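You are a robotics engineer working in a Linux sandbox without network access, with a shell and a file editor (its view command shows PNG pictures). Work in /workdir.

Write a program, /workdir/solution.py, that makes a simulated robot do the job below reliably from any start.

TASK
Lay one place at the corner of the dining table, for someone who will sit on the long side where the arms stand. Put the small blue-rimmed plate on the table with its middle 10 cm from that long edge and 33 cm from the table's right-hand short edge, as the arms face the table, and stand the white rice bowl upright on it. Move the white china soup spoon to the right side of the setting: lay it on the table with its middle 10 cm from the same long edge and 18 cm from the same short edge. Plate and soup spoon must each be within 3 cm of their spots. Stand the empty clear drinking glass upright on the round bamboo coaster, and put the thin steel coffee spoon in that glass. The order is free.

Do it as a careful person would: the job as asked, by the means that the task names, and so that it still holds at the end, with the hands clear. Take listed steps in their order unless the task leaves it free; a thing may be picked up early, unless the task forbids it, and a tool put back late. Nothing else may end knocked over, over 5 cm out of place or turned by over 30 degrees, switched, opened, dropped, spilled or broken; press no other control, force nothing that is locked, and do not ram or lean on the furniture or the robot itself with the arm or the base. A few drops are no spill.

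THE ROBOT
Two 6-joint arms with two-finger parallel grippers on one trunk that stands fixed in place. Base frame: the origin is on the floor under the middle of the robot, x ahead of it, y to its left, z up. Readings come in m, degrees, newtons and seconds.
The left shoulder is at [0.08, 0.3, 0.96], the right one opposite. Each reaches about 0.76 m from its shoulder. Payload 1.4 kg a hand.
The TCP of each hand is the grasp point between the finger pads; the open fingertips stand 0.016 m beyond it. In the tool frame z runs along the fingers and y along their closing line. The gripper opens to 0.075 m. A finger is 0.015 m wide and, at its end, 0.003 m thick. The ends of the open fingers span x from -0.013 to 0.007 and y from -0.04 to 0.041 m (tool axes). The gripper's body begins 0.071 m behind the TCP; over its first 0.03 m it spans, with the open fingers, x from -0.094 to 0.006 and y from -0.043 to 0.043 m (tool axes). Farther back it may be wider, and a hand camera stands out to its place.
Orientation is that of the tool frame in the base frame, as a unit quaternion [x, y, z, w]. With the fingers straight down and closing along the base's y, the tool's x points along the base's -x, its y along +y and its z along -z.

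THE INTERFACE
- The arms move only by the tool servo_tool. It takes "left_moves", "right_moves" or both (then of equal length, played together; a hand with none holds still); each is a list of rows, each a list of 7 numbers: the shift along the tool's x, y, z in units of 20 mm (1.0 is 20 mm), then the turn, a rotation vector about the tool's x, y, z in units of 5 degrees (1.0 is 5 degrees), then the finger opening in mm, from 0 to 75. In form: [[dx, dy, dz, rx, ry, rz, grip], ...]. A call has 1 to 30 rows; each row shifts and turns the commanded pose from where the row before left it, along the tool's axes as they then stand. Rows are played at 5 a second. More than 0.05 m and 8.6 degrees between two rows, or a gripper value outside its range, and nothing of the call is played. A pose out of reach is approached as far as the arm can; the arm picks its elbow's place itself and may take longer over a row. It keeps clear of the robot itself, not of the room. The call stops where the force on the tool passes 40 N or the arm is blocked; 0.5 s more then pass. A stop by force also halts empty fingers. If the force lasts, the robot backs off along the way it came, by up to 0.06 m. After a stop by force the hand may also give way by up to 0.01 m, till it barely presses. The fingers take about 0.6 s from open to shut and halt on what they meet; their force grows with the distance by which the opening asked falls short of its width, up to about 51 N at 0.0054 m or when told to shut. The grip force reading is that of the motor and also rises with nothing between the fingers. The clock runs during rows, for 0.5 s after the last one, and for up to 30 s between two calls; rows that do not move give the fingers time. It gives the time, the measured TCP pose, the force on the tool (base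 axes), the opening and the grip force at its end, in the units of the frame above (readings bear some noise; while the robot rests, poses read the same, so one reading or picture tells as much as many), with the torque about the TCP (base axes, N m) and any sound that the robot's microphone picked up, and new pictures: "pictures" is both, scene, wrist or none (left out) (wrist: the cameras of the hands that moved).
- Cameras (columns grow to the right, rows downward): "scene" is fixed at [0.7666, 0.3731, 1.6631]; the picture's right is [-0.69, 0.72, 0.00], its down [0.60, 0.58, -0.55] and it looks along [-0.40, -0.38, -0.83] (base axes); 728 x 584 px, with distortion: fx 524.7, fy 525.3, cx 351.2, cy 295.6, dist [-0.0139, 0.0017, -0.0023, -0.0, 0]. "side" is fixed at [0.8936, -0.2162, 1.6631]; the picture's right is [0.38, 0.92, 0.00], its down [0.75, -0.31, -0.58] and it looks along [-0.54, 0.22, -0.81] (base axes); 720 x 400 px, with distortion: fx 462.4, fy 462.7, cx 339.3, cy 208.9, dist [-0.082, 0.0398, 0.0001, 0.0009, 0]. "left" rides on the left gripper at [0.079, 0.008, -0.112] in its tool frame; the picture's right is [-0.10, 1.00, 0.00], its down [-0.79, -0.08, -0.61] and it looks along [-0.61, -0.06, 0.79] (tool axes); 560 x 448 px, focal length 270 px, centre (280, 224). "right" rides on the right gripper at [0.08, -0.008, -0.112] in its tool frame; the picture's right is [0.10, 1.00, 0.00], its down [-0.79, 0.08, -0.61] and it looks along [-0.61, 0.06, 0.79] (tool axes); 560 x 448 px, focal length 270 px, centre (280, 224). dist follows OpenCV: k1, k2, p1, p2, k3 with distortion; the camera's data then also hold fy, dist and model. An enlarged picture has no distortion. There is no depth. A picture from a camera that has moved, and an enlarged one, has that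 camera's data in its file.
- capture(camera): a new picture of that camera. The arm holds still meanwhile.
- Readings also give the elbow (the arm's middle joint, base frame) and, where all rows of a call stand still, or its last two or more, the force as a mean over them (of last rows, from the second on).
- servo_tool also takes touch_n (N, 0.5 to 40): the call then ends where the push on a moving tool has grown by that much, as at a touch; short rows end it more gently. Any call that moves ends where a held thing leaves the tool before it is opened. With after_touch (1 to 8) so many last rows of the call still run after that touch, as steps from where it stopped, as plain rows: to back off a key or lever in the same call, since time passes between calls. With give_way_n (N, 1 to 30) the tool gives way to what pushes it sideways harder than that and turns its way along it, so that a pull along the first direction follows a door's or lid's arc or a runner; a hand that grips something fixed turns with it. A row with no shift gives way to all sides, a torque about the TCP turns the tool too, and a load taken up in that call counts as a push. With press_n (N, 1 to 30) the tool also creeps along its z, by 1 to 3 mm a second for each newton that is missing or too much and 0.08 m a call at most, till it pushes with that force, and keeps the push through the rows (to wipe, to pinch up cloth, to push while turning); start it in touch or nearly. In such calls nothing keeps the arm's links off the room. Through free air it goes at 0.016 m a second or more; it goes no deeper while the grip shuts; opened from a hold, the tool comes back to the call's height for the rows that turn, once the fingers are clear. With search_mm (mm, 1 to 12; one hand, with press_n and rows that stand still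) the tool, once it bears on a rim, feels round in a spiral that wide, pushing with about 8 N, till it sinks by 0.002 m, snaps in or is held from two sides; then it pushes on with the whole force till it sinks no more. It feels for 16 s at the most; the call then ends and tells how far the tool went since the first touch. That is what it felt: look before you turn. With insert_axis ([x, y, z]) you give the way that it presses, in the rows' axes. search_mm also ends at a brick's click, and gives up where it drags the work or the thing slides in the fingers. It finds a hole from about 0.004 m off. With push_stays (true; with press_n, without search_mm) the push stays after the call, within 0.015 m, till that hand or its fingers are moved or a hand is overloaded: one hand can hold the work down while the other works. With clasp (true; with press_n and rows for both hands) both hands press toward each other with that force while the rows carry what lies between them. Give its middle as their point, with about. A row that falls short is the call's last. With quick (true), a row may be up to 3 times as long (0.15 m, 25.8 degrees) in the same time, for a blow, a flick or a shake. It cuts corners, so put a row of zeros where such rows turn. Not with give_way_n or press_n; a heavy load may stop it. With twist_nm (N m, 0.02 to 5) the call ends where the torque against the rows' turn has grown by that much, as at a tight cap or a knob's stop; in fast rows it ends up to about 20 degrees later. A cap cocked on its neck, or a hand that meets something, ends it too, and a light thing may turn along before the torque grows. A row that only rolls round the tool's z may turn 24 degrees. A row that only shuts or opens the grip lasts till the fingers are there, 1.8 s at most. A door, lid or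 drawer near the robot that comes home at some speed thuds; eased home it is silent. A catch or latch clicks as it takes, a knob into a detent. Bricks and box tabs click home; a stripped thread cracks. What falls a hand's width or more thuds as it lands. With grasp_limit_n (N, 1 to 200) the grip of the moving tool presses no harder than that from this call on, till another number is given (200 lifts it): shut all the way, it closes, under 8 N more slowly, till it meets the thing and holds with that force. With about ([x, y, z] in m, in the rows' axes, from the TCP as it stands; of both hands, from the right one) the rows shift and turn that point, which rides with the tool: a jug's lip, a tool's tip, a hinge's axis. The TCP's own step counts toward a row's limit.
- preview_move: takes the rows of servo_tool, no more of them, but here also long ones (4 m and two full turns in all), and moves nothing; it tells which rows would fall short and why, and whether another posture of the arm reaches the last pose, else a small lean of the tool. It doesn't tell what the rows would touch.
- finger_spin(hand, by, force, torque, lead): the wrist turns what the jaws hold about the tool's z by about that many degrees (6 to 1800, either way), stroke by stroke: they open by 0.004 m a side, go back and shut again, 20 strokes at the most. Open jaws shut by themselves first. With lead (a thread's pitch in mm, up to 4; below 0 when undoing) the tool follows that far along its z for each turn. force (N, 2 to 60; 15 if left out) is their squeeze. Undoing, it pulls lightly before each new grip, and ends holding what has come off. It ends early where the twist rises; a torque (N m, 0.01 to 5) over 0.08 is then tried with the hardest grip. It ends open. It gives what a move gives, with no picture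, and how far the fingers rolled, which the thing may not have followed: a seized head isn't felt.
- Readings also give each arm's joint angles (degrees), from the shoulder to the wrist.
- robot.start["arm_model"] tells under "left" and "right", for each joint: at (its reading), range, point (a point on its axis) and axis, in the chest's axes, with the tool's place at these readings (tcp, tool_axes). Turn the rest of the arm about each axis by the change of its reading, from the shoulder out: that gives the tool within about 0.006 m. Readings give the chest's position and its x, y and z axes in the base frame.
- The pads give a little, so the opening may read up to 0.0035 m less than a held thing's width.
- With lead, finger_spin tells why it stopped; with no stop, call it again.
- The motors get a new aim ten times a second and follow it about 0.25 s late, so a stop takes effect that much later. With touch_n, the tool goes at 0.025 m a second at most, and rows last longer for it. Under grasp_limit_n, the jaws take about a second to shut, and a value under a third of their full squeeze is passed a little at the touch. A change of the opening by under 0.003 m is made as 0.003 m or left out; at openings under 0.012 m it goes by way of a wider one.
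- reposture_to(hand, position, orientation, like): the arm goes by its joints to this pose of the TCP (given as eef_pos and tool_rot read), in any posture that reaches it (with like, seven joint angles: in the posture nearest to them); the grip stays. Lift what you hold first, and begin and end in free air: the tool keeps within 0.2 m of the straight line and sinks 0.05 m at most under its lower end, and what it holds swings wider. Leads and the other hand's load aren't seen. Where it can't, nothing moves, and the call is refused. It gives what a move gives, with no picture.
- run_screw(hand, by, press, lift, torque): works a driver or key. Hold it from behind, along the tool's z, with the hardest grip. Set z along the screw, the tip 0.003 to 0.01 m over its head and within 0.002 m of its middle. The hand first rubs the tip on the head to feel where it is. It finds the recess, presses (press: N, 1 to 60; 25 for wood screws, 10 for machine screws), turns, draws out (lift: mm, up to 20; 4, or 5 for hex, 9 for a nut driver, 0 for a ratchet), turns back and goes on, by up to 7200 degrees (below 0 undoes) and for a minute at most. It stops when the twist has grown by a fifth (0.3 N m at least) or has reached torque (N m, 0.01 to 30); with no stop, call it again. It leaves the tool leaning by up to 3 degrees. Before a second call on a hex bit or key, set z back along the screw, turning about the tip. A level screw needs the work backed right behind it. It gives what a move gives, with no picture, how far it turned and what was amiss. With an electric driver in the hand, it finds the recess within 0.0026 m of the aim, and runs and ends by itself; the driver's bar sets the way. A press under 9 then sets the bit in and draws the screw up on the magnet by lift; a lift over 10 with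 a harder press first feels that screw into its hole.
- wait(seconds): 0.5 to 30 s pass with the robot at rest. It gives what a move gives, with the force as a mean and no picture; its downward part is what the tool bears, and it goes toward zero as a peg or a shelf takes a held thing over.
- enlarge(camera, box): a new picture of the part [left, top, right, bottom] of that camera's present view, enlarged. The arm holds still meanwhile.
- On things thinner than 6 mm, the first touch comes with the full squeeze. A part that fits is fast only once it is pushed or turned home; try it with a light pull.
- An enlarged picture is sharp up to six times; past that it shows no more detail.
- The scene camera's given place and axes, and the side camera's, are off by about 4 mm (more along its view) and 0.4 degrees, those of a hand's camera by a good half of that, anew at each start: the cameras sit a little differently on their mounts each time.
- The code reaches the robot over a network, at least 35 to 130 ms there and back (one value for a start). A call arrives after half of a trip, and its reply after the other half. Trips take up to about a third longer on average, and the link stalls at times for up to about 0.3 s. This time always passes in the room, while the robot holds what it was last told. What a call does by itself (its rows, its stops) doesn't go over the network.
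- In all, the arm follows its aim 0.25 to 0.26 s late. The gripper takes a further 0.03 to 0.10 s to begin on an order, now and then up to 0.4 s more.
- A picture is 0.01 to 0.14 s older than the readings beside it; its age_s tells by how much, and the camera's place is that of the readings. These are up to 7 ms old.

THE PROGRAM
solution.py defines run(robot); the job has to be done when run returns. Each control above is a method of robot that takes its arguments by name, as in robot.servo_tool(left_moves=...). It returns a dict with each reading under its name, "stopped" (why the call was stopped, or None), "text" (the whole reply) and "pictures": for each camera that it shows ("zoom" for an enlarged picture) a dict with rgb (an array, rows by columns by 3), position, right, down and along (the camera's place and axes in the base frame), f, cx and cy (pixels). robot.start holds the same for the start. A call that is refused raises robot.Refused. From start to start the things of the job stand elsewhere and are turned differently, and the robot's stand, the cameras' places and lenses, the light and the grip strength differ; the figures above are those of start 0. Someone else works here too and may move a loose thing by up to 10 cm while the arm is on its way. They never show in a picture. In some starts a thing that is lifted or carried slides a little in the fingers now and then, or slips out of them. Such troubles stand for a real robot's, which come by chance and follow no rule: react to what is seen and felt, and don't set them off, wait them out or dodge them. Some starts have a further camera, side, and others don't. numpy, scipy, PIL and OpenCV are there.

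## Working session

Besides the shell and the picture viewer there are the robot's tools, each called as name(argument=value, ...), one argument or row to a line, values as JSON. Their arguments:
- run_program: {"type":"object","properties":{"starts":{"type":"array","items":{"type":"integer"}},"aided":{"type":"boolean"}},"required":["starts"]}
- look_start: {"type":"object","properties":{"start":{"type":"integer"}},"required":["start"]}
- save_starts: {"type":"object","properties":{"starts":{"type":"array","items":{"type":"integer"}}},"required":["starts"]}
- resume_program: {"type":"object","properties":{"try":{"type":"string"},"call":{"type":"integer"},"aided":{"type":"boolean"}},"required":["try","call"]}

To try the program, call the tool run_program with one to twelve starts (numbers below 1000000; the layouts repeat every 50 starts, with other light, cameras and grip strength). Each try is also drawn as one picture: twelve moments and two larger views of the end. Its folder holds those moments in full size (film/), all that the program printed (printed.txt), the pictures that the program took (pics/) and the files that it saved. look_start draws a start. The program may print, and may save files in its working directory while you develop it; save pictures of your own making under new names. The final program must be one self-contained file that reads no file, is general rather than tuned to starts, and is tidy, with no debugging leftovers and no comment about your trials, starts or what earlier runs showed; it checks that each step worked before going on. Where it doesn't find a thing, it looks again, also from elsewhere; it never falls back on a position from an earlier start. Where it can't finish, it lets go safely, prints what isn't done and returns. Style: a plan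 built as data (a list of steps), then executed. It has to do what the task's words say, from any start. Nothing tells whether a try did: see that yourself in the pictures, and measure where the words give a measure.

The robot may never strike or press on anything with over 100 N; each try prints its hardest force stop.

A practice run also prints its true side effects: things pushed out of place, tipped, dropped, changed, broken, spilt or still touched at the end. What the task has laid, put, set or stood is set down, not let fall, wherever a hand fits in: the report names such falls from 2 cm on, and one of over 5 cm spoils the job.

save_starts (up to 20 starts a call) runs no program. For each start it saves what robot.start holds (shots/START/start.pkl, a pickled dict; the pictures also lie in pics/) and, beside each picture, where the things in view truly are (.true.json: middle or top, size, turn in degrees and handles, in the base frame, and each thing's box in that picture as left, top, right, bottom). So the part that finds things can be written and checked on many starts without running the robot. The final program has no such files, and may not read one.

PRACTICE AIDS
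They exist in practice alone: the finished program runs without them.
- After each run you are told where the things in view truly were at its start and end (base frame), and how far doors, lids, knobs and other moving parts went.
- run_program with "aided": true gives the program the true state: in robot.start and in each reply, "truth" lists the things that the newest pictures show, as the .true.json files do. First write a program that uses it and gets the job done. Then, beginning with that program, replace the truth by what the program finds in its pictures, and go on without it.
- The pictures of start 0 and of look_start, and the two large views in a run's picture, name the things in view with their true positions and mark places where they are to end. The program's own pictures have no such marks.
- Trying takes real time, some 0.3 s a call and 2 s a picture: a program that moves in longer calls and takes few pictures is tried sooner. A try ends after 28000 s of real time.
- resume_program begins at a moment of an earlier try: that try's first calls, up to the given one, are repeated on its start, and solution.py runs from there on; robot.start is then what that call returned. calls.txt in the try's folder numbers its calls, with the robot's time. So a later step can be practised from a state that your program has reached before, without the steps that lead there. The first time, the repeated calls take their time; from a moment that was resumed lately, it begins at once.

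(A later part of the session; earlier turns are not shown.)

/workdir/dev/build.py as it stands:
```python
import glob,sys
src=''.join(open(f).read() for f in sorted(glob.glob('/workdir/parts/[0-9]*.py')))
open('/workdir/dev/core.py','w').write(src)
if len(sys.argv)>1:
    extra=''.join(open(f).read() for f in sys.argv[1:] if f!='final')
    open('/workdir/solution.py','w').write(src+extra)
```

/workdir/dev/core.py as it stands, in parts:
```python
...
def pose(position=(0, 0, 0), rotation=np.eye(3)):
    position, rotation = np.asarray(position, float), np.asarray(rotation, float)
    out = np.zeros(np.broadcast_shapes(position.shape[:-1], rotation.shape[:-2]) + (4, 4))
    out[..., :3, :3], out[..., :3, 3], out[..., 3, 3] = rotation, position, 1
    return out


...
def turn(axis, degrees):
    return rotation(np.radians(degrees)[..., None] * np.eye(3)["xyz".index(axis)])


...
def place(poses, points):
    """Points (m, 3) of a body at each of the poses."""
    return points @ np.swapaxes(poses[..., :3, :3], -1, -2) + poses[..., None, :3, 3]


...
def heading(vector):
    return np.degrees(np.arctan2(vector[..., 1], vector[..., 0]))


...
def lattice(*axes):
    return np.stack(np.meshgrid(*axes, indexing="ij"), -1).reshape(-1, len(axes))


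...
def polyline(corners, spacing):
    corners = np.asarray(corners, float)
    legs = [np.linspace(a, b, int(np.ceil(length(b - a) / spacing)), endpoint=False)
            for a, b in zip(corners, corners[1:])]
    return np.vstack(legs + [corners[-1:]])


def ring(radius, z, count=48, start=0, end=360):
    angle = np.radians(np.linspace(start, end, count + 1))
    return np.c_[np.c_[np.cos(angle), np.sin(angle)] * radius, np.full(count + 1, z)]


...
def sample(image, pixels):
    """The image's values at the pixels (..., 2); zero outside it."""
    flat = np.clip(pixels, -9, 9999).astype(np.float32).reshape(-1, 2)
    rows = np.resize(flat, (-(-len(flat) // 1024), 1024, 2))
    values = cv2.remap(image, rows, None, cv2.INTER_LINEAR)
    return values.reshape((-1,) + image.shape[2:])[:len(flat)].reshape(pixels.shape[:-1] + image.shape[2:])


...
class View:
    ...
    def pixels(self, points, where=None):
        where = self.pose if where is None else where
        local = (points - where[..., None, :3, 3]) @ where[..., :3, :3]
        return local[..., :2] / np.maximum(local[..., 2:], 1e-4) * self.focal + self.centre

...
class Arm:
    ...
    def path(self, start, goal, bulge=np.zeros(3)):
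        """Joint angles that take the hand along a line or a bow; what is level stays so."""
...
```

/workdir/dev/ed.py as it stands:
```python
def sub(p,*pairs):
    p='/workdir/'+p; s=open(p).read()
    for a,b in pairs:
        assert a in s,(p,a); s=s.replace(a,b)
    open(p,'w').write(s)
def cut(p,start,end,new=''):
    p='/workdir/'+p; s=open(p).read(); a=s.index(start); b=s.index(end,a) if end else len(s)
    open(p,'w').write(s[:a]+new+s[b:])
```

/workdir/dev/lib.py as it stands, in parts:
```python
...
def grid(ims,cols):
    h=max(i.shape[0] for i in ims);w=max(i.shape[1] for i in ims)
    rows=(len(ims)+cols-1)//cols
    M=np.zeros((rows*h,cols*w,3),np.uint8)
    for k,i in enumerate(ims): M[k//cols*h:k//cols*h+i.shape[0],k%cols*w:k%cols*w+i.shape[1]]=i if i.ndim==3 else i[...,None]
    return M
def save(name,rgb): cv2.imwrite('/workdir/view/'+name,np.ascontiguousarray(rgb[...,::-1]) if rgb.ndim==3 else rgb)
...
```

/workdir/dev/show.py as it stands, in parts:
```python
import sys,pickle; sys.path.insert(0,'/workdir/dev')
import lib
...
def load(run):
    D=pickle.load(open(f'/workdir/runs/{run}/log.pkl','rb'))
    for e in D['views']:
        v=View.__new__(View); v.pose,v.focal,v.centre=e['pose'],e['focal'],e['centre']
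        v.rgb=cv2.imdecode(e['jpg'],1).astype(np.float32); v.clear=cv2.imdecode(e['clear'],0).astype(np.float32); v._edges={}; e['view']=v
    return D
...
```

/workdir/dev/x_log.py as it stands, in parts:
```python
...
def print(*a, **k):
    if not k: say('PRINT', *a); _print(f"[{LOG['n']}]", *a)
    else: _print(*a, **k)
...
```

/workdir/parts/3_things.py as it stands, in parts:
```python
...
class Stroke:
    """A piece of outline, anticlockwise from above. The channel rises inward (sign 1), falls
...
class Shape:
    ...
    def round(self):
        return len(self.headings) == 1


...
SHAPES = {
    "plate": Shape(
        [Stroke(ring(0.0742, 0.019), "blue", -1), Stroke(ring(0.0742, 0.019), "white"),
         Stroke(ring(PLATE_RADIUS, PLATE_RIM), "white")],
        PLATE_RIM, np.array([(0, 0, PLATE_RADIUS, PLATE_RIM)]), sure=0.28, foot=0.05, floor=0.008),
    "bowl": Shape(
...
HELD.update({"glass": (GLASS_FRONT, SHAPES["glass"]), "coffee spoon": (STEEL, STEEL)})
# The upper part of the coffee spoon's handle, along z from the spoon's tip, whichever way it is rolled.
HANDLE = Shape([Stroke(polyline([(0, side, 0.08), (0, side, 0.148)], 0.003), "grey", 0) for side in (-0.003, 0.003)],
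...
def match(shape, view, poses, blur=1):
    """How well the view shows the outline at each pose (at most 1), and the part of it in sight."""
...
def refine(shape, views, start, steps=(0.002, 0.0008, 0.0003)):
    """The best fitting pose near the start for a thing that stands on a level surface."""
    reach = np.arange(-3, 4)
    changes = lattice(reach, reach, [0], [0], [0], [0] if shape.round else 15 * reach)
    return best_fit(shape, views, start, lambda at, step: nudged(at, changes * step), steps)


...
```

```bash
cd /workdir && ls runs/021_start12001 runs/021_start12001/film; sed -n '/\[ *6[0-9] /,$p' runs/021_start12001/log.txt | grep -v ' look ' | cut -c1-200 | head -120
```

```text
runs/021_start12001:
calls.txt
film
film.png
log.pkl
log.txt
pics
printed.txt
solution.py

runs/021_start12001/film:
00_0s.png
01_18s.png
02_31s.png
03_50s.png
04_71s.png
05_90s.png
06_103s.png
07_125s.png
08_148s.png
09_176s.png
10_197s.png
11_228s.png
[ 60  70.8]    confirm survey<run<run plate OK [206.  556.8   0. ] 0 [[0.69, 1.0], [0.65, 1.0]] true@60 [206. 558.  11.] yaw 89.0 tilt 0 foot 0
[ 60  70.8]    confirm survey<run<run bowl OK [221.2 180.    0. ] 0 [[0.95, 1.0], [0.93, 1.0]] true@60 [222. 180.  28.] yaw 0.0 tilt 0 foot 0
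[ 60  70.8]    confirm survey<run<run coaster OK [238.3 364.7   0. ] 0 [[0.34, 1.0], [0.39, 1.0]] true@60 [240. 360.   3.] yaw 0.0 tilt 0 foot 0
[ 60  70.8]    confirm survey<run<run soup spoon OK [ 73.2 493.4   0. ] 90 [[0.95, 1.0], [0.96, 1.0]] true@60 [ 73. 494.   9.] yaw 90.0 tilt 0 foot 0
[ 60  70.8]    confirm survey<run<run coffee spoon OK [109.1 338.7   0. ] 136 [[0.93, 1.0], [0.93, 1.0]] true@60 [109. 339.   5.] yaw 136.0 tilt 0 foot 0
[ 60  70.8]    confirm survey<run<run glass OK [241.7 365.7   6. ] 30 [[0.68, 1.0], [0.59, 1.0]] true@60 [242. 367.  49.] yaw 71.0 tilt 0 foot 6
[ 60  70.8] PLAN coffee spoon right cost 0.3 direct q [26.5 61.6 56.4 58.2 96.9 68.2] -> [ 28.6  44.9 106.1 -56.2  90.6  -1.5]
[ 61  75.0] r grip 0.026 w 27.1 N 0.1 at [-46.9 -21.1 255.7]
[ 62  79.0] r travel<take<take at [134.6 312.3  63.9] miss [-0.4 -1.2  2.5] [ 0.  -0.2  0.3] w 27.1 F [-8.1, -4.4, -0.9]
[ 65  79.0]    confirm take<take<run coffee spoon OK [109.1 338.4   0. ] 135 [[0.64, 0.67], [0.95, 1.0], [0.75, 1.0]] true@65 [109. 339.   5.] yaw 136.0 tilt 0 foot 0
[ 66  81.1] r go<take<take at [134.1 313.4  43. ] miss [-0.7  0.3 -0.3] [ 0.2 -0.  -0. ] w 27.1 F [-5.2, -2.4, 1.5]
[ 67  81.1]    confirm take<take<run coffee spoon OK [108.8 338.7   0. ] 135 [[0.66, 0.7]] true@67 [109. 339.   5.] yaw 136.0 tilt 0 foot 0
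[ 68  83.1] r go<take<take at [133.6 313.2  15.2] miss [-1.1  0.2  1.8] [0.1 0.  0.1] w 27.1 F [-0.8, -0.1, 3.0]
[ 69  84.3] r grip 0 w 5.9 N 58.6 at [133.7 312.9  15.2]
[ 70  86.5] r go<take<take at [134.5 311.2  37.7] miss [-0.3 -1.8 -3.7] [-0.1  0.3 -0.4] w 5.9 F [-0.7, -0.4, -2.4]
[ 71  87.7] r go<settle<take at [133.7 311.7  40.7] miss [-1.  -1.3 -0.7] [-0.2  0.3  0.4] w 5.9 F [-0.1, -0.7, -2.0]
[ 74  87.7]    firm coffee spoon [-0.8  0.9 -0.6] -> [-0.8  1.  -0.5] best 1.09
[ 75  90.2] STOPPED stopped in row 7 (right hand): the held thing left the tool; the commanded pose is now the measured one
[ 75  90.2] PRINT stopped in row 7 (right hand): the held thing left the tool; the commanded pose is now the measured one
[ 77  92.5] r grip 0.026 w 26.1 N 0.1 at [131.2 361.2  74.8]
[ 78  94.9] r go<let_go<free_hand at [121.5 356.7 115.9] miss [-1.   0.  -2.9] [-0.2  0.3  0.1] w 26.1 F [-1.3, -1.5, -3.5]
[ 79  96.1] r go<park<free_hand at [121.5 357.1 131. ] miss [0.  0.3 1. ] [-0.1  0.   0.1] w 26.1 F [-1.0, -1.6, -1.2]
[ 80 100.1] r travel<park<free_hand at [-48.2 -20.3 260.6] miss [-0.5  0.8  1.4] [-0.1 -0.1  0.1] w 74.9 F [-1.2, 1.5, -3.5]
[ 82 100.1]    confirm survey<run<run plate OK [206.3 556.8   0. ] 0 [[0.69, 1.0], [0.66, 1.0]] true@82 [206. 558.  11.] yaw 89.0 tilt 0 foot 0
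[ 82 100.1]    confirm survey<run<run bowl OK [221.2 180.    0. ] 0 [[0.95, 1.0], [0.93, 1.0]] true@82 [222. 180.  28.] yaw 0.0 tilt 0 foot 0
[ 82 100.1]    confirm survey<run<run coaster OK [238.3 364.7   0. ] 0 [[0.34, 1.0], [0.39, 1.0]] true@82 [240. 360.   3.] yaw 0.0 tilt 0 foot 0
[ 82 100.1]    confirm survey<run<run soup spoon OK [ 73.2 492.6   0. ] 90 [[0.9, 1.0], [0.92, 1.0]] true@82 [ 73. 494.   9.] yaw 90.0 tilt 0 foot 0
[ 82 100.1]    confirm survey<run<run glass OK [241.7 365.7   6. ] 30 [[0.7, 1.0], [0.6, 1.0]] true@82 [242. 367.  49.] yaw 71.0 tilt 0 foot 6
[ 83 103.0] l travel<look_from_above<survey at [ 28.7 600.1 190. ] miss [-1.3  0.1  0. ] [-0.4  0.1 -0.3] w 74.9 F [-2.5, 2.3, -0.2]
[ 85 105.4] l travel<look_from_above<survey at [ 58.1 480.1 191.4] miss [-1.9  0.1  1.4] [-0.2  0.2 -0.1] w 74.9 F [-1.2, 1.0, 0.9]
[ 87 109.0] l travel<park<look_from_above at [-48.4 783.3 258.8] miss [-0.7  2.  -0.4] [-0.2  0.3 -0.2] w 74.9 F [-3.1, -1.8, -3.1]
[ 88 111.2] r travel<look_from_above<survey at [ 29.2 100.5 188.1] miss [-0.8  0.5 -1.9] [-0.1  0.3  0. ] w 74.9 F [-3.0, -0.2, -1.2]
[ 90 113.5] r travel<look_from_above<survey at [ 58.3 240.1 187.8] miss [-1.7  0.1 -2.2] [-0.2  0.1  0.2] w 74.9 F [2.8, -0.7, 2.8]
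[ 92 116.9] r travel<park<look_from_above at [-48.4 -20.9 257.4] miss [-0.8  0.1 -1.8] [-0.2  0.5  0.2] w 74.9 F [-3.4, 2.4, -4.2]
[ 94 116.9]    find coffee spoon None true@94 [121. 386.   3.] yaw 142.0 tilt 177 foot -6
[ 94 116.9]    leaning 0.27 heading 173 tilt 52 true@94 [121. 386.   3.] yaw 142.0 tilt 177 foot -6
[ 94 116.9] PLAN soup spoon right cost 0.6 direct q [ 46.1  62.   55.5  42.   74.9 -43. ] -> [ 15.1  28.8 118.2   6.3  90.8  -4.8]
[ 95 120.1] r grip 0.03 w 30.7 N 0.1 at [-48.9 -22.4 257.4]
[ 96 125.3] r travel<take<take at [ 71.8 477.2  65.8] miss [-1.3 -0.3  1.2] [0.1 0.  0.1] w 30.7 F [2.3, 3.0, 1.5]
[ 99 125.3]    confirm take<take<run soup spoon OK [ 73.2 493.4   0. ] 90 [[0.84, 0.93], [0.88, 1.0], [0.86, 1.0]] true@99 [ 73. 494.   9.] yaw 90.0 tilt 0 foot 0
[100 127.4] r go<take<take at [ 71.9 478.9  48.4] miss [-1.2  0.6  1.8] [ 0.2 -0.   0. ] w 30.7 F [0.5, -0.3, 1.3]
[101 127.4]    confirm take<take<run soup spoon OK [ 73.5 493.7   0. ] 89 [[0.76, 0.87]] true@101 [ 73. 494.   9.] yaw 90.0 tilt 0 foot 0
[102 129.5] r go<take<take at [ 73.9 476.1  16. ] miss [ 0.8 -2.2 -3.6] [-0.4  0.1  0.1] w 30.7 F [-9.7, -8.2, 0.3]
[103 130.7] r grip 0 w 11.2 N 58.0 at [ 74.4 476.4  16.3]
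[104 132.9] MOVED coffee spoon since 103 [ 0. -1. 11.] yaw 142.0 142.0 tilt 164
[104 132.9] r go<take<take at [ 73.  477.9  38.8] miss [-0.2 -0.4 -5.7] [-0.5  0.3 -0. ] w 11.2 F [2.1, 1.6, -3.0]
[105 134.3] r go<settle<take at [ 73.  477.3  42.5] miss [-0.1 -1.1 -2.1] [ 0.2  0.  -0.1] w 11.2 F [4.3, 4.6, -0.8]
[108 134.3]    firm soup spoon [-4.6  1.1 -1.3] -> [-4.7  1.1 -1.3] best 1.18
[109 136.7] MOVED coffee spoon since 108 [ -1. -17. -12.] yaw 143.0 154.0 tilt 177
[109 136.7] r carry<put<run at [ 75.2 398.1  43.1] miss [-1.  -1.1  0.1] [-0.1  0.2 -0. ] w 11.2 F [2.8, 2.0, -1.1]
[112 136.7]    firm soup spoon [-4.9  0.3 -1.6] -> [-5.3  0.3 -2.7] best 1.33
[113 140.0] r carry<put<run at [ 81.5 245.5  45.1] miss [-1.2 -0.3  1.1] [-0.1 -0.5  0.1] w 11.2 F [5.7, 2.9, -2.4]
[116 140.0]    firm soup spoon [-5.6  0.6 -2.2] -> [-5.6  0.6 -2.4] best 1.39
[117 142.4] r carry<put<run at [ 85.1 174.8  46.7] miss [-0.6 -0.7  2.3] [-0.1 -0.1 -0.3] w 11.2 F [3.4, 0.5, -2.9]
[120 142.4]    firm soup spoon [-5.4  1.4 -1.7] -> [-5.4  1.4 -1.7] best 1.44
[122 142.4]    confirm notice_moves<put<run plate OK [206.  556.8   0. ] 0 [[0.69, 1.0], [0.66, 1.0]] true@122 [206. 558.  11.] yaw 89.0 tilt 0 foot 0
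[122 142.4]    confirm notice_moves<put<run bowl OK [221.2 180.    0. ] 0 [[0.87, 1.0], [0.9, 1.0]] true@122 [222. 180.  28.] yaw 0.0 tilt 0 foot 0
[122 142.4]    confirm notice_moves<put<run coaster OK [238.3 364.7   0. ] 0 [[0.35, 1.0], [0.41, 1.0]] true@122 [240. 360.   3.] yaw 0.0 tilt 0 foot 0
[122 142.4]    confirm notice_moves<put<run glass OK [241.7 365.7   6. ] 30 [[0.69, 1.0], [0.57, 1.0]] true@122 [242. 367.  49.] yaw 71.0 tilt 0 foot 6
[123 145.2] r go<set_down<put at [ 84.  174.9  19.4] miss [-1.6 -0.4  1.8] [-0.1 -0.2 -0.1] w 11.2 F [0.5, -0.6, 1.0]
[124 146.8] r press<set_down<put at [ 79.5 174.1  15.6] miss [7.3 2.  4.9] [ 0.7 -2.  -0. ] w 11.2 F [4.3, 2.2, 3.3]
[124 146.8]    sank 4.0
[126 149.5] r grip 0.03 w 30.4 N 0.0 at [ 78.5 176.9  15.8]
[127 151.9] r go<let_go<set_down at [ 78.1 176.8  59.4] miss [-1.   0.5 -1.4] [-0.1  0.3  0. ] w 30.4 F [-0.7, 0.8, -3.4]
[128 153.7] r go<park<free_hand at [ 76.9 176.8 129.2] miss [-1.2  0.  -0.8] [-0.1  0.2  0.1] w 30.4 F [-0.1, -0.9, -2.9]
[129 156.8] r travel<park<free_hand at [-47.4 -20.1 259.5] miss [0.2 1.  0.3] [ 0.1 -0.2  0.1] w 74.9 F [0.6, 0.3, 0.5]
[131 156.8]    confirm survey<run<run plate OK [206.  556.8   0. ] 0 [[0.69, 1.0], [0.65, 1.0]] true@131 [206. 558.  11.] yaw 89.0 tilt 0 foot 0
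[131 156.8]    confirm survey<run<run bowl OK [220.7 180.    0. ] 0 [[0.83, 1.0], [0.88, 1.0]] true@131 [222. 180.  28.] yaw 0.0 tilt 0 foot 0
[131 156.8]    confirm survey<run<run coaster OK [238.3 364.7   0. ] 0 [[0.34, 1.0], [0.39, 1.0]] true@131 [240. 360.   3.] yaw 0.0 tilt 0 foot 0
[131 156.8]    confirm survey<run<run glass OK [241.7 365.7   6. ] 30 [[0.69, 1.0], [0.59, 1.0]] true@131 [242. 367.  49.] yaw 71.0 tilt 0 foot 6
[131 156.8]    confirm survey<run<run soup spoon OK [ 98.3 181.1   0. ] 19 [[0.76, 1.0], [0.87, 1.0]] true@131 [ 98. 181.   9.] yaw 18.0 tilt 0 foot 0
[131 156.8] PLAN plate left cost 0.9 direct q [  7.4  47.1 140.  -67.3  86.2  86.4] -> [ 29.4  47.6 134.6 -61.4  73.8  79.8]
[132 158.5] l grip 0.015 w 14.9 N 0.1 at [-47.6 783.8 259. ]
[133 162.1] l travel<take<take at [ 90.  576.2  42.6] miss [-0.1 -1.2  0.7] [-0.3  0.2 -0.3] w 14.9 F [-1.2, 0.1, 3.3]
[136 162.1]    confirm take<take<run plate OK [206.3 556.3   0. ] 0 [[0.33, 0.83], [0.74, 1.0], [0.81, 1.0]] true@136 [206. 558.  11.] yaw 89.0 tilt 0 foot 0
[137 164.3] l go<take<take at [108.2 572.3  32.8] miss [ 0.5 -0.8  0.2] [-0.3  0.2 -0.1] w 14.9 F [-0.9, 1.4, 3.7]
[138 164.3]    confirm take<take<run plate OK [205.5 556.3   0. ] 0 [[0.44, 0.81]] true@138 [206. 558.  11.] yaw 89.0 tilt 0 foot 0
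[139 166.3] l go<take<take at [133.2 566.6  20.1] miss [-0.4 -1.1  1.6] [-0.3 -0.  -0.3] w 14.9 F [-2.2, 0.6, 4.9]
[140 167.5] l grip 0 w 3.6 N 58.2 at [133.6 566.4  19.8]
[141 169.9] l go<take<take at [134.  567.7  46.8] miss [0.5 0.1 3.3] [-0.1 -0.7  0.1] w 3.6 F [2.2, -0.9, -6.4]
[144 169.9]    firm plate [-2.3  1.1 -1. ] -> [-2.5  0.8 -0.2] best 1.08
[145 173.0] l carry<put<run at [ 63.1 480.5  52. ] miss [ 1.6 -2.9  6.8] [-0.5 -1.1 -0.6] w 3.6 F [0.7, 0.6, -0.6]
[148 173.0]    firm plate [-2.5 -0.1 -0.6] -> [-1.9 -0.6 -2.6] best 1.13
[149 175.9] l carry<put<run at [ 48.2 379.3  48.2] miss [-1.2 -2.2  5.9] [-0.7 -0.8 -0.3] w 3.6 F [-5.6, 2.6, 2.3]
[152 175.9]    firm plate [-1.2 -0.2 -3.4] -> [-0.8 -0.7 -2.2] best 1.04
[154 175.9]    confirm notice_moves<put<run bowl OK [220.7 180.    0. ] 0 [[0.83, 1.0], [0.87, 1.0]] true@154 [222. 180.  28.] yaw 0.0 tilt 0 foot 0
[154 175.9]    confirm notice_moves<put<run coaster OK [238.3 364.7   0. ] 0 [[0.34, 1.0], [0.42, 1.0]] true@154 [240. 360.   3.] yaw 0.0 tilt 0 foot 0
[154 175.9]    confirm notice_moves<put<run glass OK [241.4 365.4   6. ] 30 [[0.63, 1.0], [0.61, 1.0]] true@154 [242. 367.  49.] yaw 71.0 tilt 0 foot 6
[154 175.9]    confirm notice_moves<put<run soup spoon OK [ 98.  181.1   0. ] 19 [[0.76, 1.0], [0.88, 1.0]] true@154 [ 98. 181.   9.] yaw 18.0 tilt 0 foot 0
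[155 178.1] l go<settle<put at [ 49.1 382.1  41.8] miss [ 1.2  0.2 -1.7] [ 0.2  0.2 -0.2] w 3.6 F [-2.4, -0.4, -1.8]
[156 179.9] l go<set_down<put at [ 48.4 380.7  20.5] miss [ 0.5 -1.2  3.9] [-0.4 -0.3  0. ] w 3.6 F [-0.9, 1.1, 2.7]
[157 181.3] l press<set_down<put at [ 48.5 380.4  20.2] miss [ 3.6 -3.2  7.5] [-1.2 -1.7 -0.4] w 3.6 F [1.1, -0.4, -1.0]
[157 181.3]    sank -0.1
[159 183.5] l grip 0.015 w 14.5 N 0.1 at [ 48.8 380.2  21.1]
[160 185.9] l go<let_go<set_down at [ 16.8 414.3  43.6] miss [-2.2  0.8 -0.1] [ 0.2  0.3 -0.2] w 14.5 F [1.8, -1.4, -1.5]
[161 188.1] l go<park<free_hand at [ 15.8 414.8 131.3] miss [-1.   0.5  1.3] [-0.2 -0.1 -0.3] w 14.5 F [-0.6, -0.7, -2.2]
[162 191.8] l travel<park<free_hand at [-48.  782.3 257.9] miss [-0.3  1.  -1.3] [-0.6  0.3 -0.5] w 74.6 F [-3.1, -1.5, -4.9]
[164 191.8]    confirm survey<run<run bowl OK [220.7 180.    0. ] 0 [[0.83, 1.0], [0.87, 1.0]] true@164 [222. 180.  28.] yaw 0.0 tilt 0 foot 0
[164 191.8]    confirm survey<run<run coaster OK [238.  364.7   0. ] 0 [[0.34, 1.0], [0.41, 1.0]] true@164 [240. 360.   3.] yaw 0.0 tilt 0 foot 0
[164 191.8]    confirm survey<run<run glass OK [241.4 365.4   6. ] 30 [[0.71, 1.0], [0.66, 1.0]] true@164 [242. 367.  49.] yaw 71.0 tilt 0 foot 6
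[164 191.8]    confirm survey<run<run soup spoon OK [ 98.  181.1   0. ] 19 [[0.76, 1.0], [0.87, 1.0]] true@164 [ 98. 181.   9.] yaw 18.0 tilt 0 foot 0
[164 191.8]    confirm survey<run<run plate OK [100.8 330.    0. ] -48 [[0.53, 1.0], [0.72, 1.0]] true@164 [102. 330.  13.] yaw 52.0 tilt 3 foot -3
[164 191.8] PLAN bowl right cost 1.5 direct q [ 2.9 43.1 89.4 27.9 83.3 62. ] -> [ 28.   27.2 114.7  16.3  91.2  85.9]
[165 193.7] r grip 0.024 w 24.1 N 0.1 at [-47.7 -20.7 262.6]
[166 197.1] r travel<take<take at [162.8 150.7  87.7] miss [ 0.5 -0.2 -1.2] [-0.1 -0.1  0. ] w 24.1 F [-9.9, -1.5, 0.8]
[169 197.1]    confirm take<take<run bowl OK [220.2 180.8   0. ] 0 [[0.52, 0.85], [0.57, 1.0], [0.61, 1.0]] true@169 [222. 180.  28.] yaw 0.0 tilt 0 foot 0
[170 199.2] r go<take<take at [167.9 155.8  70. ] miss [ 0.1  0.7 -0.1] [ 0.1 -0.1  0.1] w 24.1 F [-3.2, -0.3, 1.3]
[171 199.2]    confirm take<take<run bowl OK [218.2 180.3   0. ] 0 [[0.8, 0.83]] true@171 [222. 180.  28.] yaw 0.0 tilt 0 foot 0
[172 201.2] r go<take<take at [177.1 161.3  43.6] miss [0.4 1.  1.6] [-0.1 -0.4 -0.1] w 24.1 F [-2.7, -0.1, 0.9]
[173 202.8] r grip 0 w 4.0 N 57.8 at [177.6 161.8  43.2]
[174 204.9] r go<take<take at [175.1 160.7  63.7] miss [-1.5  0.4 -3.3] [0.1 0.1 0.2] w 4.0 F [0.7, 0.4, -4.4]
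[177 204.9]    firm bowl [-3.8  1.1  2.1] -> [-4.3 -0.2  1.6] best 1.27
[178 206.6] r carry<put<run at [174.3 160.1  75.6] miss [-0.7 -0.7 -3.1] [-0.   0.2 -0.1] w 4.0 F [-2.1, -0.1, -4.4]
[181 206.6]    firm bowl [-4.   0.5  2.7] -> [-4.1  0.8  1.7] best 1.24
[182 209.2] r carry<put<run at [115.3 236.4  76.6] miss [-0.8  1.2 -2.1] [-0.   0.3  0.2] w 2.6 F [5.1, 1.2, -1.7]
[185 209.2]    firm bowl [-5.3  0.3  1.4] -> [-4.8 -0.4  1.1] best 0.65
[186 211.8] r carry<put<run at [ 56.5 310.   76.6] miss [-0.7  0.6 -2. ] [-0.1  0.2  0.1] w 2.3 F [4.3, 1.9, -2.1]
[189 211.8]    firm bowl [-4.7  0.3  1.6] -> [-4.6  0.4  1.6] best 1.16
[190 213.4] r carry<put<run at [ 56.7 309.5  74.4] miss [-0.4  0.2 -0.6] [ 0.1 -0.2  0. ] w 2.3 F [-0.2, -0.1, 0.8]
[193 213.4]    firm bowl [-4.1  0.6  0.8] -> [-4.1  0.6  0.8] best 1.10
```

```bash
cd /workdir && python dev/build.py && python dev/show.py 021_start12001 "84,86,89,91,93,94" 3 620
```

```text
(no output)
```

View /workdir/view/g.png

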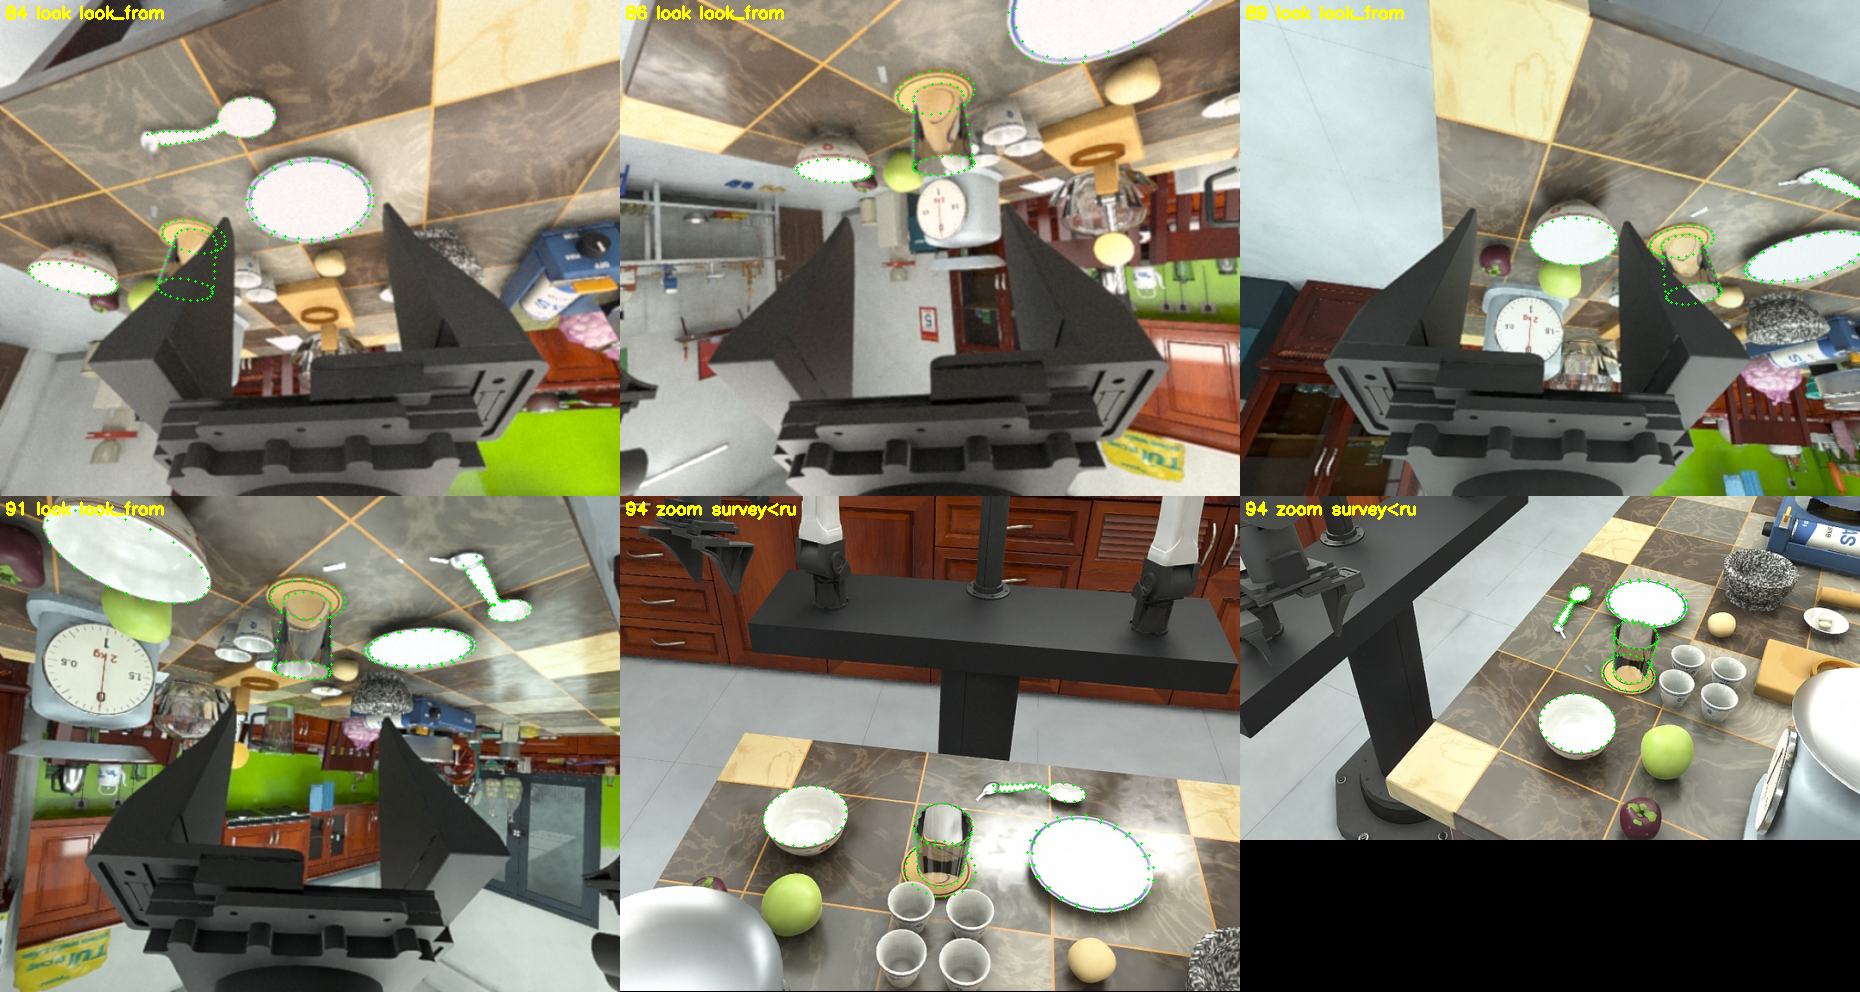

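```bash
cd /workdir && ls runs | wc -l; grep -l "left the tool\|slipped" runs/*/log.txt; for f in $(grep -l "left the tool\|slipped" runs/*/log.txt); do echo $f; grep -B3 -m1 "left the tool\|slipped" $f | cut -c1-150; grep -A40 -m1 "left the tool\|slipped" $f | grep -m2 " find \|MOVED" | cut -c1-170; done; grep -c TRUESLIDE runs/02*/log.txt | grep -v ":0"
```

```text
72
runs/009_start7/log.txt
runs/010_start19/log.txt
runs/019_start7/log.txt
runs/020_start39/log.txt
runs/021_start12001/log.txt
runs/021_start4009/log.txt
runs/009_start7/log.txt
[ 95 145.8] l go<take<take at [ 48.9 534.7  18.5] miss [ 0.3 -0.4 -1.1] [ 0.  -0.1 -0.1] w 30.0 F [-2.3, 1.5, 2.4]
[ 96 147.1] l grip 0 w 10.9 N 49.8 at [ 49.  534.8  18.2]
[ 97 149.1] l go<take<take at [ 47.9 534.2  43.6] miss [-0.7 -0.9 -1. ] [0.  0.4 0.3] w 10.9 F [0.3, -0.1, -3.4]
[ 98 150.8] STOPPED stopped in row 4 (left hand): the held thing left the tool; the commanded pose is now the measured one
[117 176.7]    find soup spoon [ 50.8 538.5   0. ] 89 [0.98, 0.97, 0.96, 0.83] true@117 [ 51. 539.   9.] yaw 89.0 tilt 0 foot 0
runs/010_start19/log.txt
[ 87 132.5]    confirm take<take<run soup spoon OK [ 88.3 460.    0. ] 90 [[0.84, 0.87]] true@87 [ 88. 461.   9.] yaw 90.0 tilt 0 foot 0
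[ 88 134.8] r go<take<take at [ 88.1 446.1  18.3] miss [-0.1  1.3 -1. ] [-0.2  0.3 -0. ] w 30.2 F [7.5, 4.9, -0.6]
[ 89 135.9] r grip 0 w 11.3 N 59.4 at [ 87.7 445.3  17.2]
[ 90 138.2] STOPPED stopped in row 8 (right hand): the held thing left the tool; the commanded pose is now the measured one
[109 165.8]    find soup spoon [ 88.  453.5   0. ] 90 [0.96, 0.95, 0.94, 0.93, 0.9] true@109 [ 88. 454.   9.] yaw 90.0 tilt 0 foot 0
runs/019_start7/log.txt
[112 135.2]    confirm take<take<run soup spoon OK [ 48.7 550.    0. ] 90 [[0.85, 0.88]] true@112 [ 48. 551.   9.] yaw 90.0 tilt 0 foot 0
[113 137.2] l go<take<take at [ 47.9 535.8  17.7] miss [-0.7  0.6 -1.9] [0.1 0.1 0.2] w 30.0 F [1.5, -0.2, 0.0]
[114 138.4] l grip 0 w 11.2 N 50.0 at [ 46.9 535.6  16.8]
[115 140.7] STOPPED stopped in row 7 (left hand): the held thing left the tool; the commanded pose is now the measured one
[134 167.2]    find soup spoon [ 47.2 545.1   0. ] 90 [0.98, 0.97, 0.96, 0.86] true@134 [ 47. 546.   9.] yaw 90.0 tilt 0 foot 0
runs/020_start39/log.txt
[102 149.3] r go<take<take at [ 14.8 338.9  38.5] miss [-0.7 -1.4 -2.5] [-0.4  0.5 -0.2] w 6.0 F [-0.1, 0.1, -2.7]
[103 149.3] r look 89 change [-0.2  0.7  0.3] [ 0.1 -0.1  0.1] sd [0.5 0.3 0.5]
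[104 149.3]    firm coffee spoon [-1.  -0.7 -1.3] -> [-1.7 -0.9 -2.3] best 0.86
[105 151.6] STOPPED stopped in row 8 (right hand): the held thing left the tool; the commanded pose is now the measured one
[122 178.2]    find coffee spoon [ 50.3 282.3   0. ] -95 [0.95, 0.94, 0.8, 0.56] true@122 [ 50. 283.   5.] yaw -95.0 tilt 0 foot 0
runs/021_start12001/log.txt
[ 71  87.7] r go<settle<take at [133.7 311.7  40.7] miss [-1.  -1.3 -0.7] [-0.2  0.3  0.4] w 5.9 F [-0.1, -0.7, -2.0]
[ 72  87.7] r look 120 change [-0.  -0.7  0.3] [-0.  -0.1  0.1] sd [0.3 0.2 0.5]
[ 74  87.7]    firm coffee spoon [-0.8  0.9 -0.6] -> [-0.8  1.  -0.5] best 1.09
[ 75  90.2] STOPPED stopped in row 7 (right hand): the held thing left the tool; the commanded pose is now the measured one
[ 94 116.9]    find coffee spoon None true@94 [121. 386.   3.] yaw 142.0 tilt 177 foot -6
[104 132.9] MOVED coffee spoon since 103 [ 0. -1. 11.] yaw 142.0 142.0 tilt 164
runs/021_start4009/log.txt
[ 61  78.3]    confirm take<take<run coffee spoon OK [113.2 330.7   0. ] 93 [[0.7, 0.74]] true@61 [113. 331.   5.] yaw 93.0 tilt 0 foot 0
[ 62  80.3] r go<take<take at [115.8 291.   17.8] miss [0.2 0.1 4. ] [-0.  -0.2 -0.1] w 25.5 F [-6.2, -2.3, 3.3]
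[ 63  81.5] r grip 0 w 6.0 N 59.6 at [115.4 290.9  17.9]
[ 64  84.2] STOPPED stopped in row 8 (right hand): the held thing left the tool; the commanded pose is now the measured one
[ 82 110.5]    find coffee spoon [112.8 328.5   0. ] 91 [0.96, 0.94, 0.93, 0.93, 0.91, 0.91] true@82 [113. 328.   5.] yaw 91.0 tilt 0 foot 0
runs/020_start39/log.txt:3
runs/021_start12001/log.txt:2
runs/021_start4009/log.txt:2
runs/021_start6014/log.txt:3
```

```bash
cd /workdir && cat > /tmp/a1.py <<'E'
import sys; sys.path.insert(0,'/workdir/dev')
from show import *
D=load('021_start12001')
ims=[]
for e in D['views']:
    if e['n'] in (91,89,84,94,131,122,136):
        v=e['view']; t=e['truth']['coffee spoon']; c=np.array(t['centre'])-[*D['corner'],.76]
        P=pose([*c[:2],0],turn('z',t['yaw']))
        xs,ys=np.arange(-.04,.04,.0004),np.arange(-.1,.1,.0004)
        pts=lattice(xs,ys,[0.003])[:,[1,0,2]]
        im=sample(v.rgb,v.pixels(place(P,pts))).reshape(len(xs),len(ys),3).astype(np.uint8).copy()
        cv2.putText(im,f"{e['n']} {e['tag'][:10]}",(5,18),0,.55,(255,255,0),2); ims.append(im)
print(t)
lib.save('g.png',lib.grid(ims,3))
E
python /tmp/a1.py
```

```text
{'name': 'coffee spoon', 'centre': [0.48, -0.013, 0.763], 'size': [0.15, 0.022, 0.01], 'yaw': 154.0, 'tilt': 177, 'foot_top_z': [0.754, 0.771], 'n': 136}
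```

View /workdir/view/g.png

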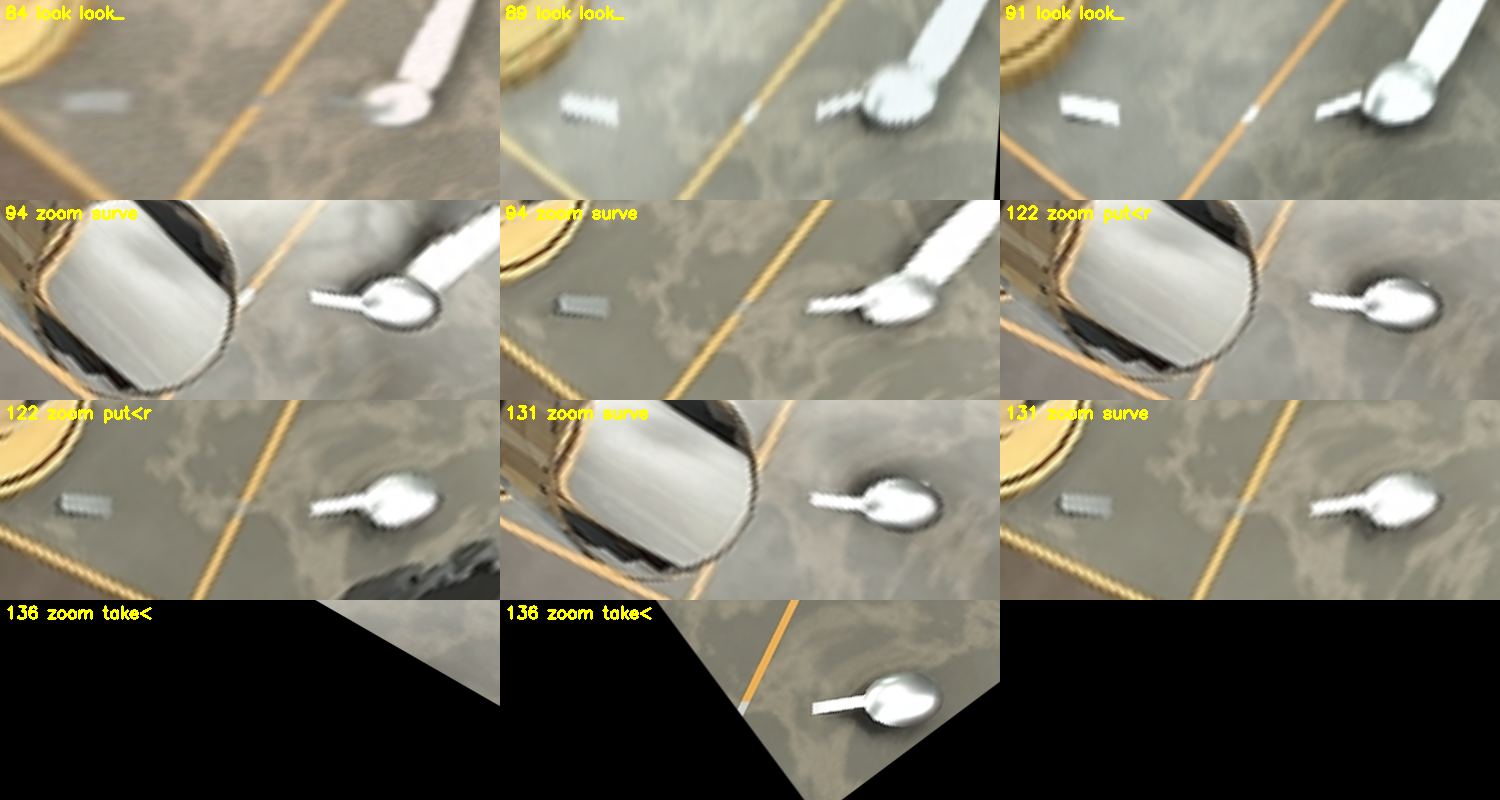

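save_starts(
  starts=[12001],
)

```text
shots/12001: start.pkl, pics/000_scene.true.json, pics/000_right.true.json, pics/000_left.true.json, pics/000_side.true.json
```

```bash
cd /workdir && sed -n '76,84p;126,133p' runs/021_start12001/calls.txt | cut -c1-160; cat dev/t_lean.py; cat dev/x_noside.py
```

```text
76 91.3 s servo_tool
77 92.5 s servo_tool
78 94.9 s servo_tool
79 96.1 s servo_tool
80 100.1 s servo_tool
81 100.2 s enlarge
82 100.2 s enlarge
83 103.0 s servo_tool
84 103.1 s capture
126 149.5 s servo_tool
127 151.9 s servo_tool
128 153.7 s servo_tool
129 156.8 s servo_tool
130 156.9 s enlarge
131 157.0 s enlarge
132 158.5 s servo_tool
133 162.1 s servo_tool
import sys,glob; sys.path.insert(0,'/workdir/dev')
import lib,show,core
from core import *
np.set_printoptions(precision=2,suppress=True,linewidth=200)
def sets(runs):
    for run in runs:
        D=show.load(run); E=D['views']
        for i,e in enumerate(E):
            if e['tag'].startswith('zoom') and i>4 and 'look_from' in E[i-1]['tag'] and 'glass' in e['things'] and e['n']>40:
                V=[x['view'] for x in E[i-4:i+2] if x['n']<=e['n']]; t=e['truth']['coffee spoon']
                inside=t['centre'][2]>.81
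                if inside and 'coffee spoon' in e['things']: continue
                yield run,V,pose(e['things']['glass'][:3,3]),inside,t['yaw']
def lean(V,glass,H,tipr,blur,k,top=None):
    rims,tips=lattice(np.arange(0,360,1),tipr).T
    leans=np.degrees(np.arctan2(GLASS_RADIUS-0.003-tips,GLASS_RIM-GLASS_FLOOR))
    poses=glass@pose(rotation=turn("z",rims))@pose(np.outer(tips,[1,0,0])+GLASS_FLOOR*UP,turn("y",leans))
    M=np.array([match(H,v,poses,blur) for v in V]); s=M[:,0].sum(0)/(M[:,1].sum(0)+k)
    return s.max(),heading(-poses[s.argmax()][:3,2])
if __name__=='__main__':
  S=list(sets([r.split('/')[-1] for a in sys.argv[1:] for r in sorted(glob.glob(f'/workdir/runs/{a}*'))]))
  for w,z0,ch,c,tipr,blur in [(.0025,.06,'grey',4,np.arange(-.026,.005,.003),1),(.0025,.06,'grey',4,np.arange(-.028,-.015,.002),1),(.0025,.08,'grey',4,np.arange(-.028,-.015,.002),1),(.0032,.08,'grey',4,np.arange(-.028,-.015,.002),1),(.0025,.08,'grey',2,np.arange(-.028,-.015,.002),1),(.0025,.08,'white',2,np.arange(-.028,-.015,.002),1),(.0025,.08,'grey',2,np.arange(-.028,-.015,.002),.6),(.002,.08,'grey',2,np.arange(-.028,-.015,.002),.6)]:
    H=Shape([Stroke(polyline([(0,s,z0),(0,s,.148)],.003),ch,0) for s in(-w,w)],0,None,contrast=c,faces_camera=True)
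    R=[(i,*lean(V,g,H,tipr,blur,.5),y) for r,V,g,i,y in S]
    print(w,z0,ch,c,len(tipr),blur,'pos',np.sort([r[1] for r in R if r[0]])[:6],'neg',np.sort([r[1] for r in R if not r[0]])[-4:],'herr',max(abs((r[2]-r[3]+180)%360-180) for r in R if r[0]).round())
_run2 = run
def run(robot):
    robot.start['pictures'].pop('side', None); _run2(robot)
```

```bash
cd /workdir && cat > /tmp/e1.py <<'E'
import sys; sys.path.insert(0,'/workdir/dev')
from ed import *
sub('parts/3_things.py',
('''# The upper part of the coffee spoon's handle,''','''# The coffee spoon on its back lies on the flat of its handle, and only its two ends stand out.
ON_ITS_BACK = pose([0, 0, 0.0091], turn("y", -2.9) @ turn("x", 180))
OVERTURNED = replace(SHAPES["coffee spoon"], outline=[
    *(Stroke(part, "white", weight=0.25) for part in np.split(SHAPES["coffee spoon"].outline[0].points, [])),
    SHAPES["coffee spoon"].outline[1]])
# The upper part of the coffee spoon's handle,'''))
E
cat > /tmp/a2.py <<'E'
import sys; sys.path.insert(0,'/workdir/dev')
from show import *
np.set_printoptions(precision=2,suppress=True,linewidth=200)
D=load('021_start12001')
BACK=pose([0,0,0.0091],turn('y',-2.9)@turn('x',180))
print(place(BACK,np.array([(-.075,0,.003),(-.05,0,.0065),(.025,0,.0103),(.044,0,.0065),(.059,0,.005),(.059,0,0)]))*1e3)
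def shape(ch,sign,c,w=.5):
    end=polyline([(-0.056,0.004,0.0057),(-0.075,0.0035,0.003)],.004); stub=polyline([(0.044,0.0023,0.0065),(0.028,0.0025,0.0097)],.004)
    m=lambda p:p[::-1]*[1,-1,1]
    return Shape([Stroke(np.vstack([end,m(end)]),ch,sign,w),Stroke(stub,ch,sign,w/2),Stroke(m(stub),ch,sign,w/2),Stroke(ring((.0157,.011),.005,20,-160,160)+[.059,0,0],ch,sign,1)],.004,None,headings=tuple(range(0,360,4)),contrast=c)
ims=[]
for ns in [(84,86,89,91,94),(122,),(131,)]:
    E=[e for e in D['views'] if e['n'] in ns]; V=[e['view'] for e in E]; t=E[-1]['truth']['coffee spoon']; c=np.array(t['centre'])-[*D['corner'],.76]
    P=pose([*c[:2],0],turn('z',t['yaw']))@BACK
    for a in [('white',1,10),('white',1,4),('grey',0,4),('grey',0,2)]:
        S=shape(*a); w=refine(S,V,P)
        print(ns,a,(w-P)[:2,3]*1e3,heading(w[:3,0])-t['yaw'],np.array([np.ravel(match(S,v,w[None])) for v in V]).round(2).tolist())
E
python /tmp/a2.py
```

```text
[[-74.75  -0.     2.31]
 [-49.61  -0.     0.08]
 [ 25.49  -0.     0.08]
 [ 44.27  -0.     4.83]
 [ 59.18  -0.     7.09]
 [ 58.92   0.    12.08]]
(84, 86, 89, 91, 94) ('white', 1, 10) [ 1.1 -2.3] 0.9453803619658743 [[0.44, 1.0], [0.21, 0.25], [0.76, 1.0], [0.69, 1.0], [0.24, 1.0], [0.59, 1.0]]
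(84, 86, 89, 91, 94) ('white', 1, 4) [ 1.7 -2.5] 1.0313240312354708 [[0.6, 1.0], [0.23, 0.25], [0.81, 1.0], [0.7, 1.0], [0.29, 1.0], [0.69, 1.0]]
(84, 86, 89, 91, 94) ('grey', 0, 4) [ 0.3 -1.2] 0.0 [[0.39, 1.0], [0.23, 0.25], [0.69, 1.0], [0.65, 1.0], [0.52, 1.0], [0.61, 1.0]]
(84, 86, 89, 91, 94) ('grey', 0, 2) [ 0.3 -1.1] 0.0 [[0.5, 1.0], [0.24, 0.25], [0.72, 1.0], [0.66, 1.0], [0.52, 1.0], [0.64, 1.0]]
(122,) ('white', 1, 10) [ 2.7 -2. ] 1.289155039044374 [[0.38, 1.0], [0.82, 1.0]]
(122,) ('white', 1, 4) [ 2.8 -1.5] 0.7734930234266244 [[0.44, 1.0], [0.86, 1.0]]
(122,) ('grey', 0, 4) [ 0.4 -0.9] 0.7734930234266244 [[0.57, 1.0], [0.7, 1.0]]
(122,) ('grey', 0, 2) [ 0.3 -1.1] 0.8594366926962493 [[0.57, 1.0], [0.74, 1.0]]
(131,) ('white', 1, 10) [ 2.7 -2. ] 1.289155039044374 [[0.38, 1.0], [0.81, 1.0]]
(131,) ('white', 1, 4) [ 2.8 -1.5] 1.0313240312354708 [[0.43, 1.0], [0.86, 1.0]]
(131,) ('grey', 0, 4) [ 0.4 -0.9] 0.6016056848873745 [[0.58, 1.0], [0.67, 1.0]]
(131,) ('grey', 0, 2) [ 0.3 -0.8] 0.34377467707849974 [[0.59, 1.0], [0.68, 1.0]]
```

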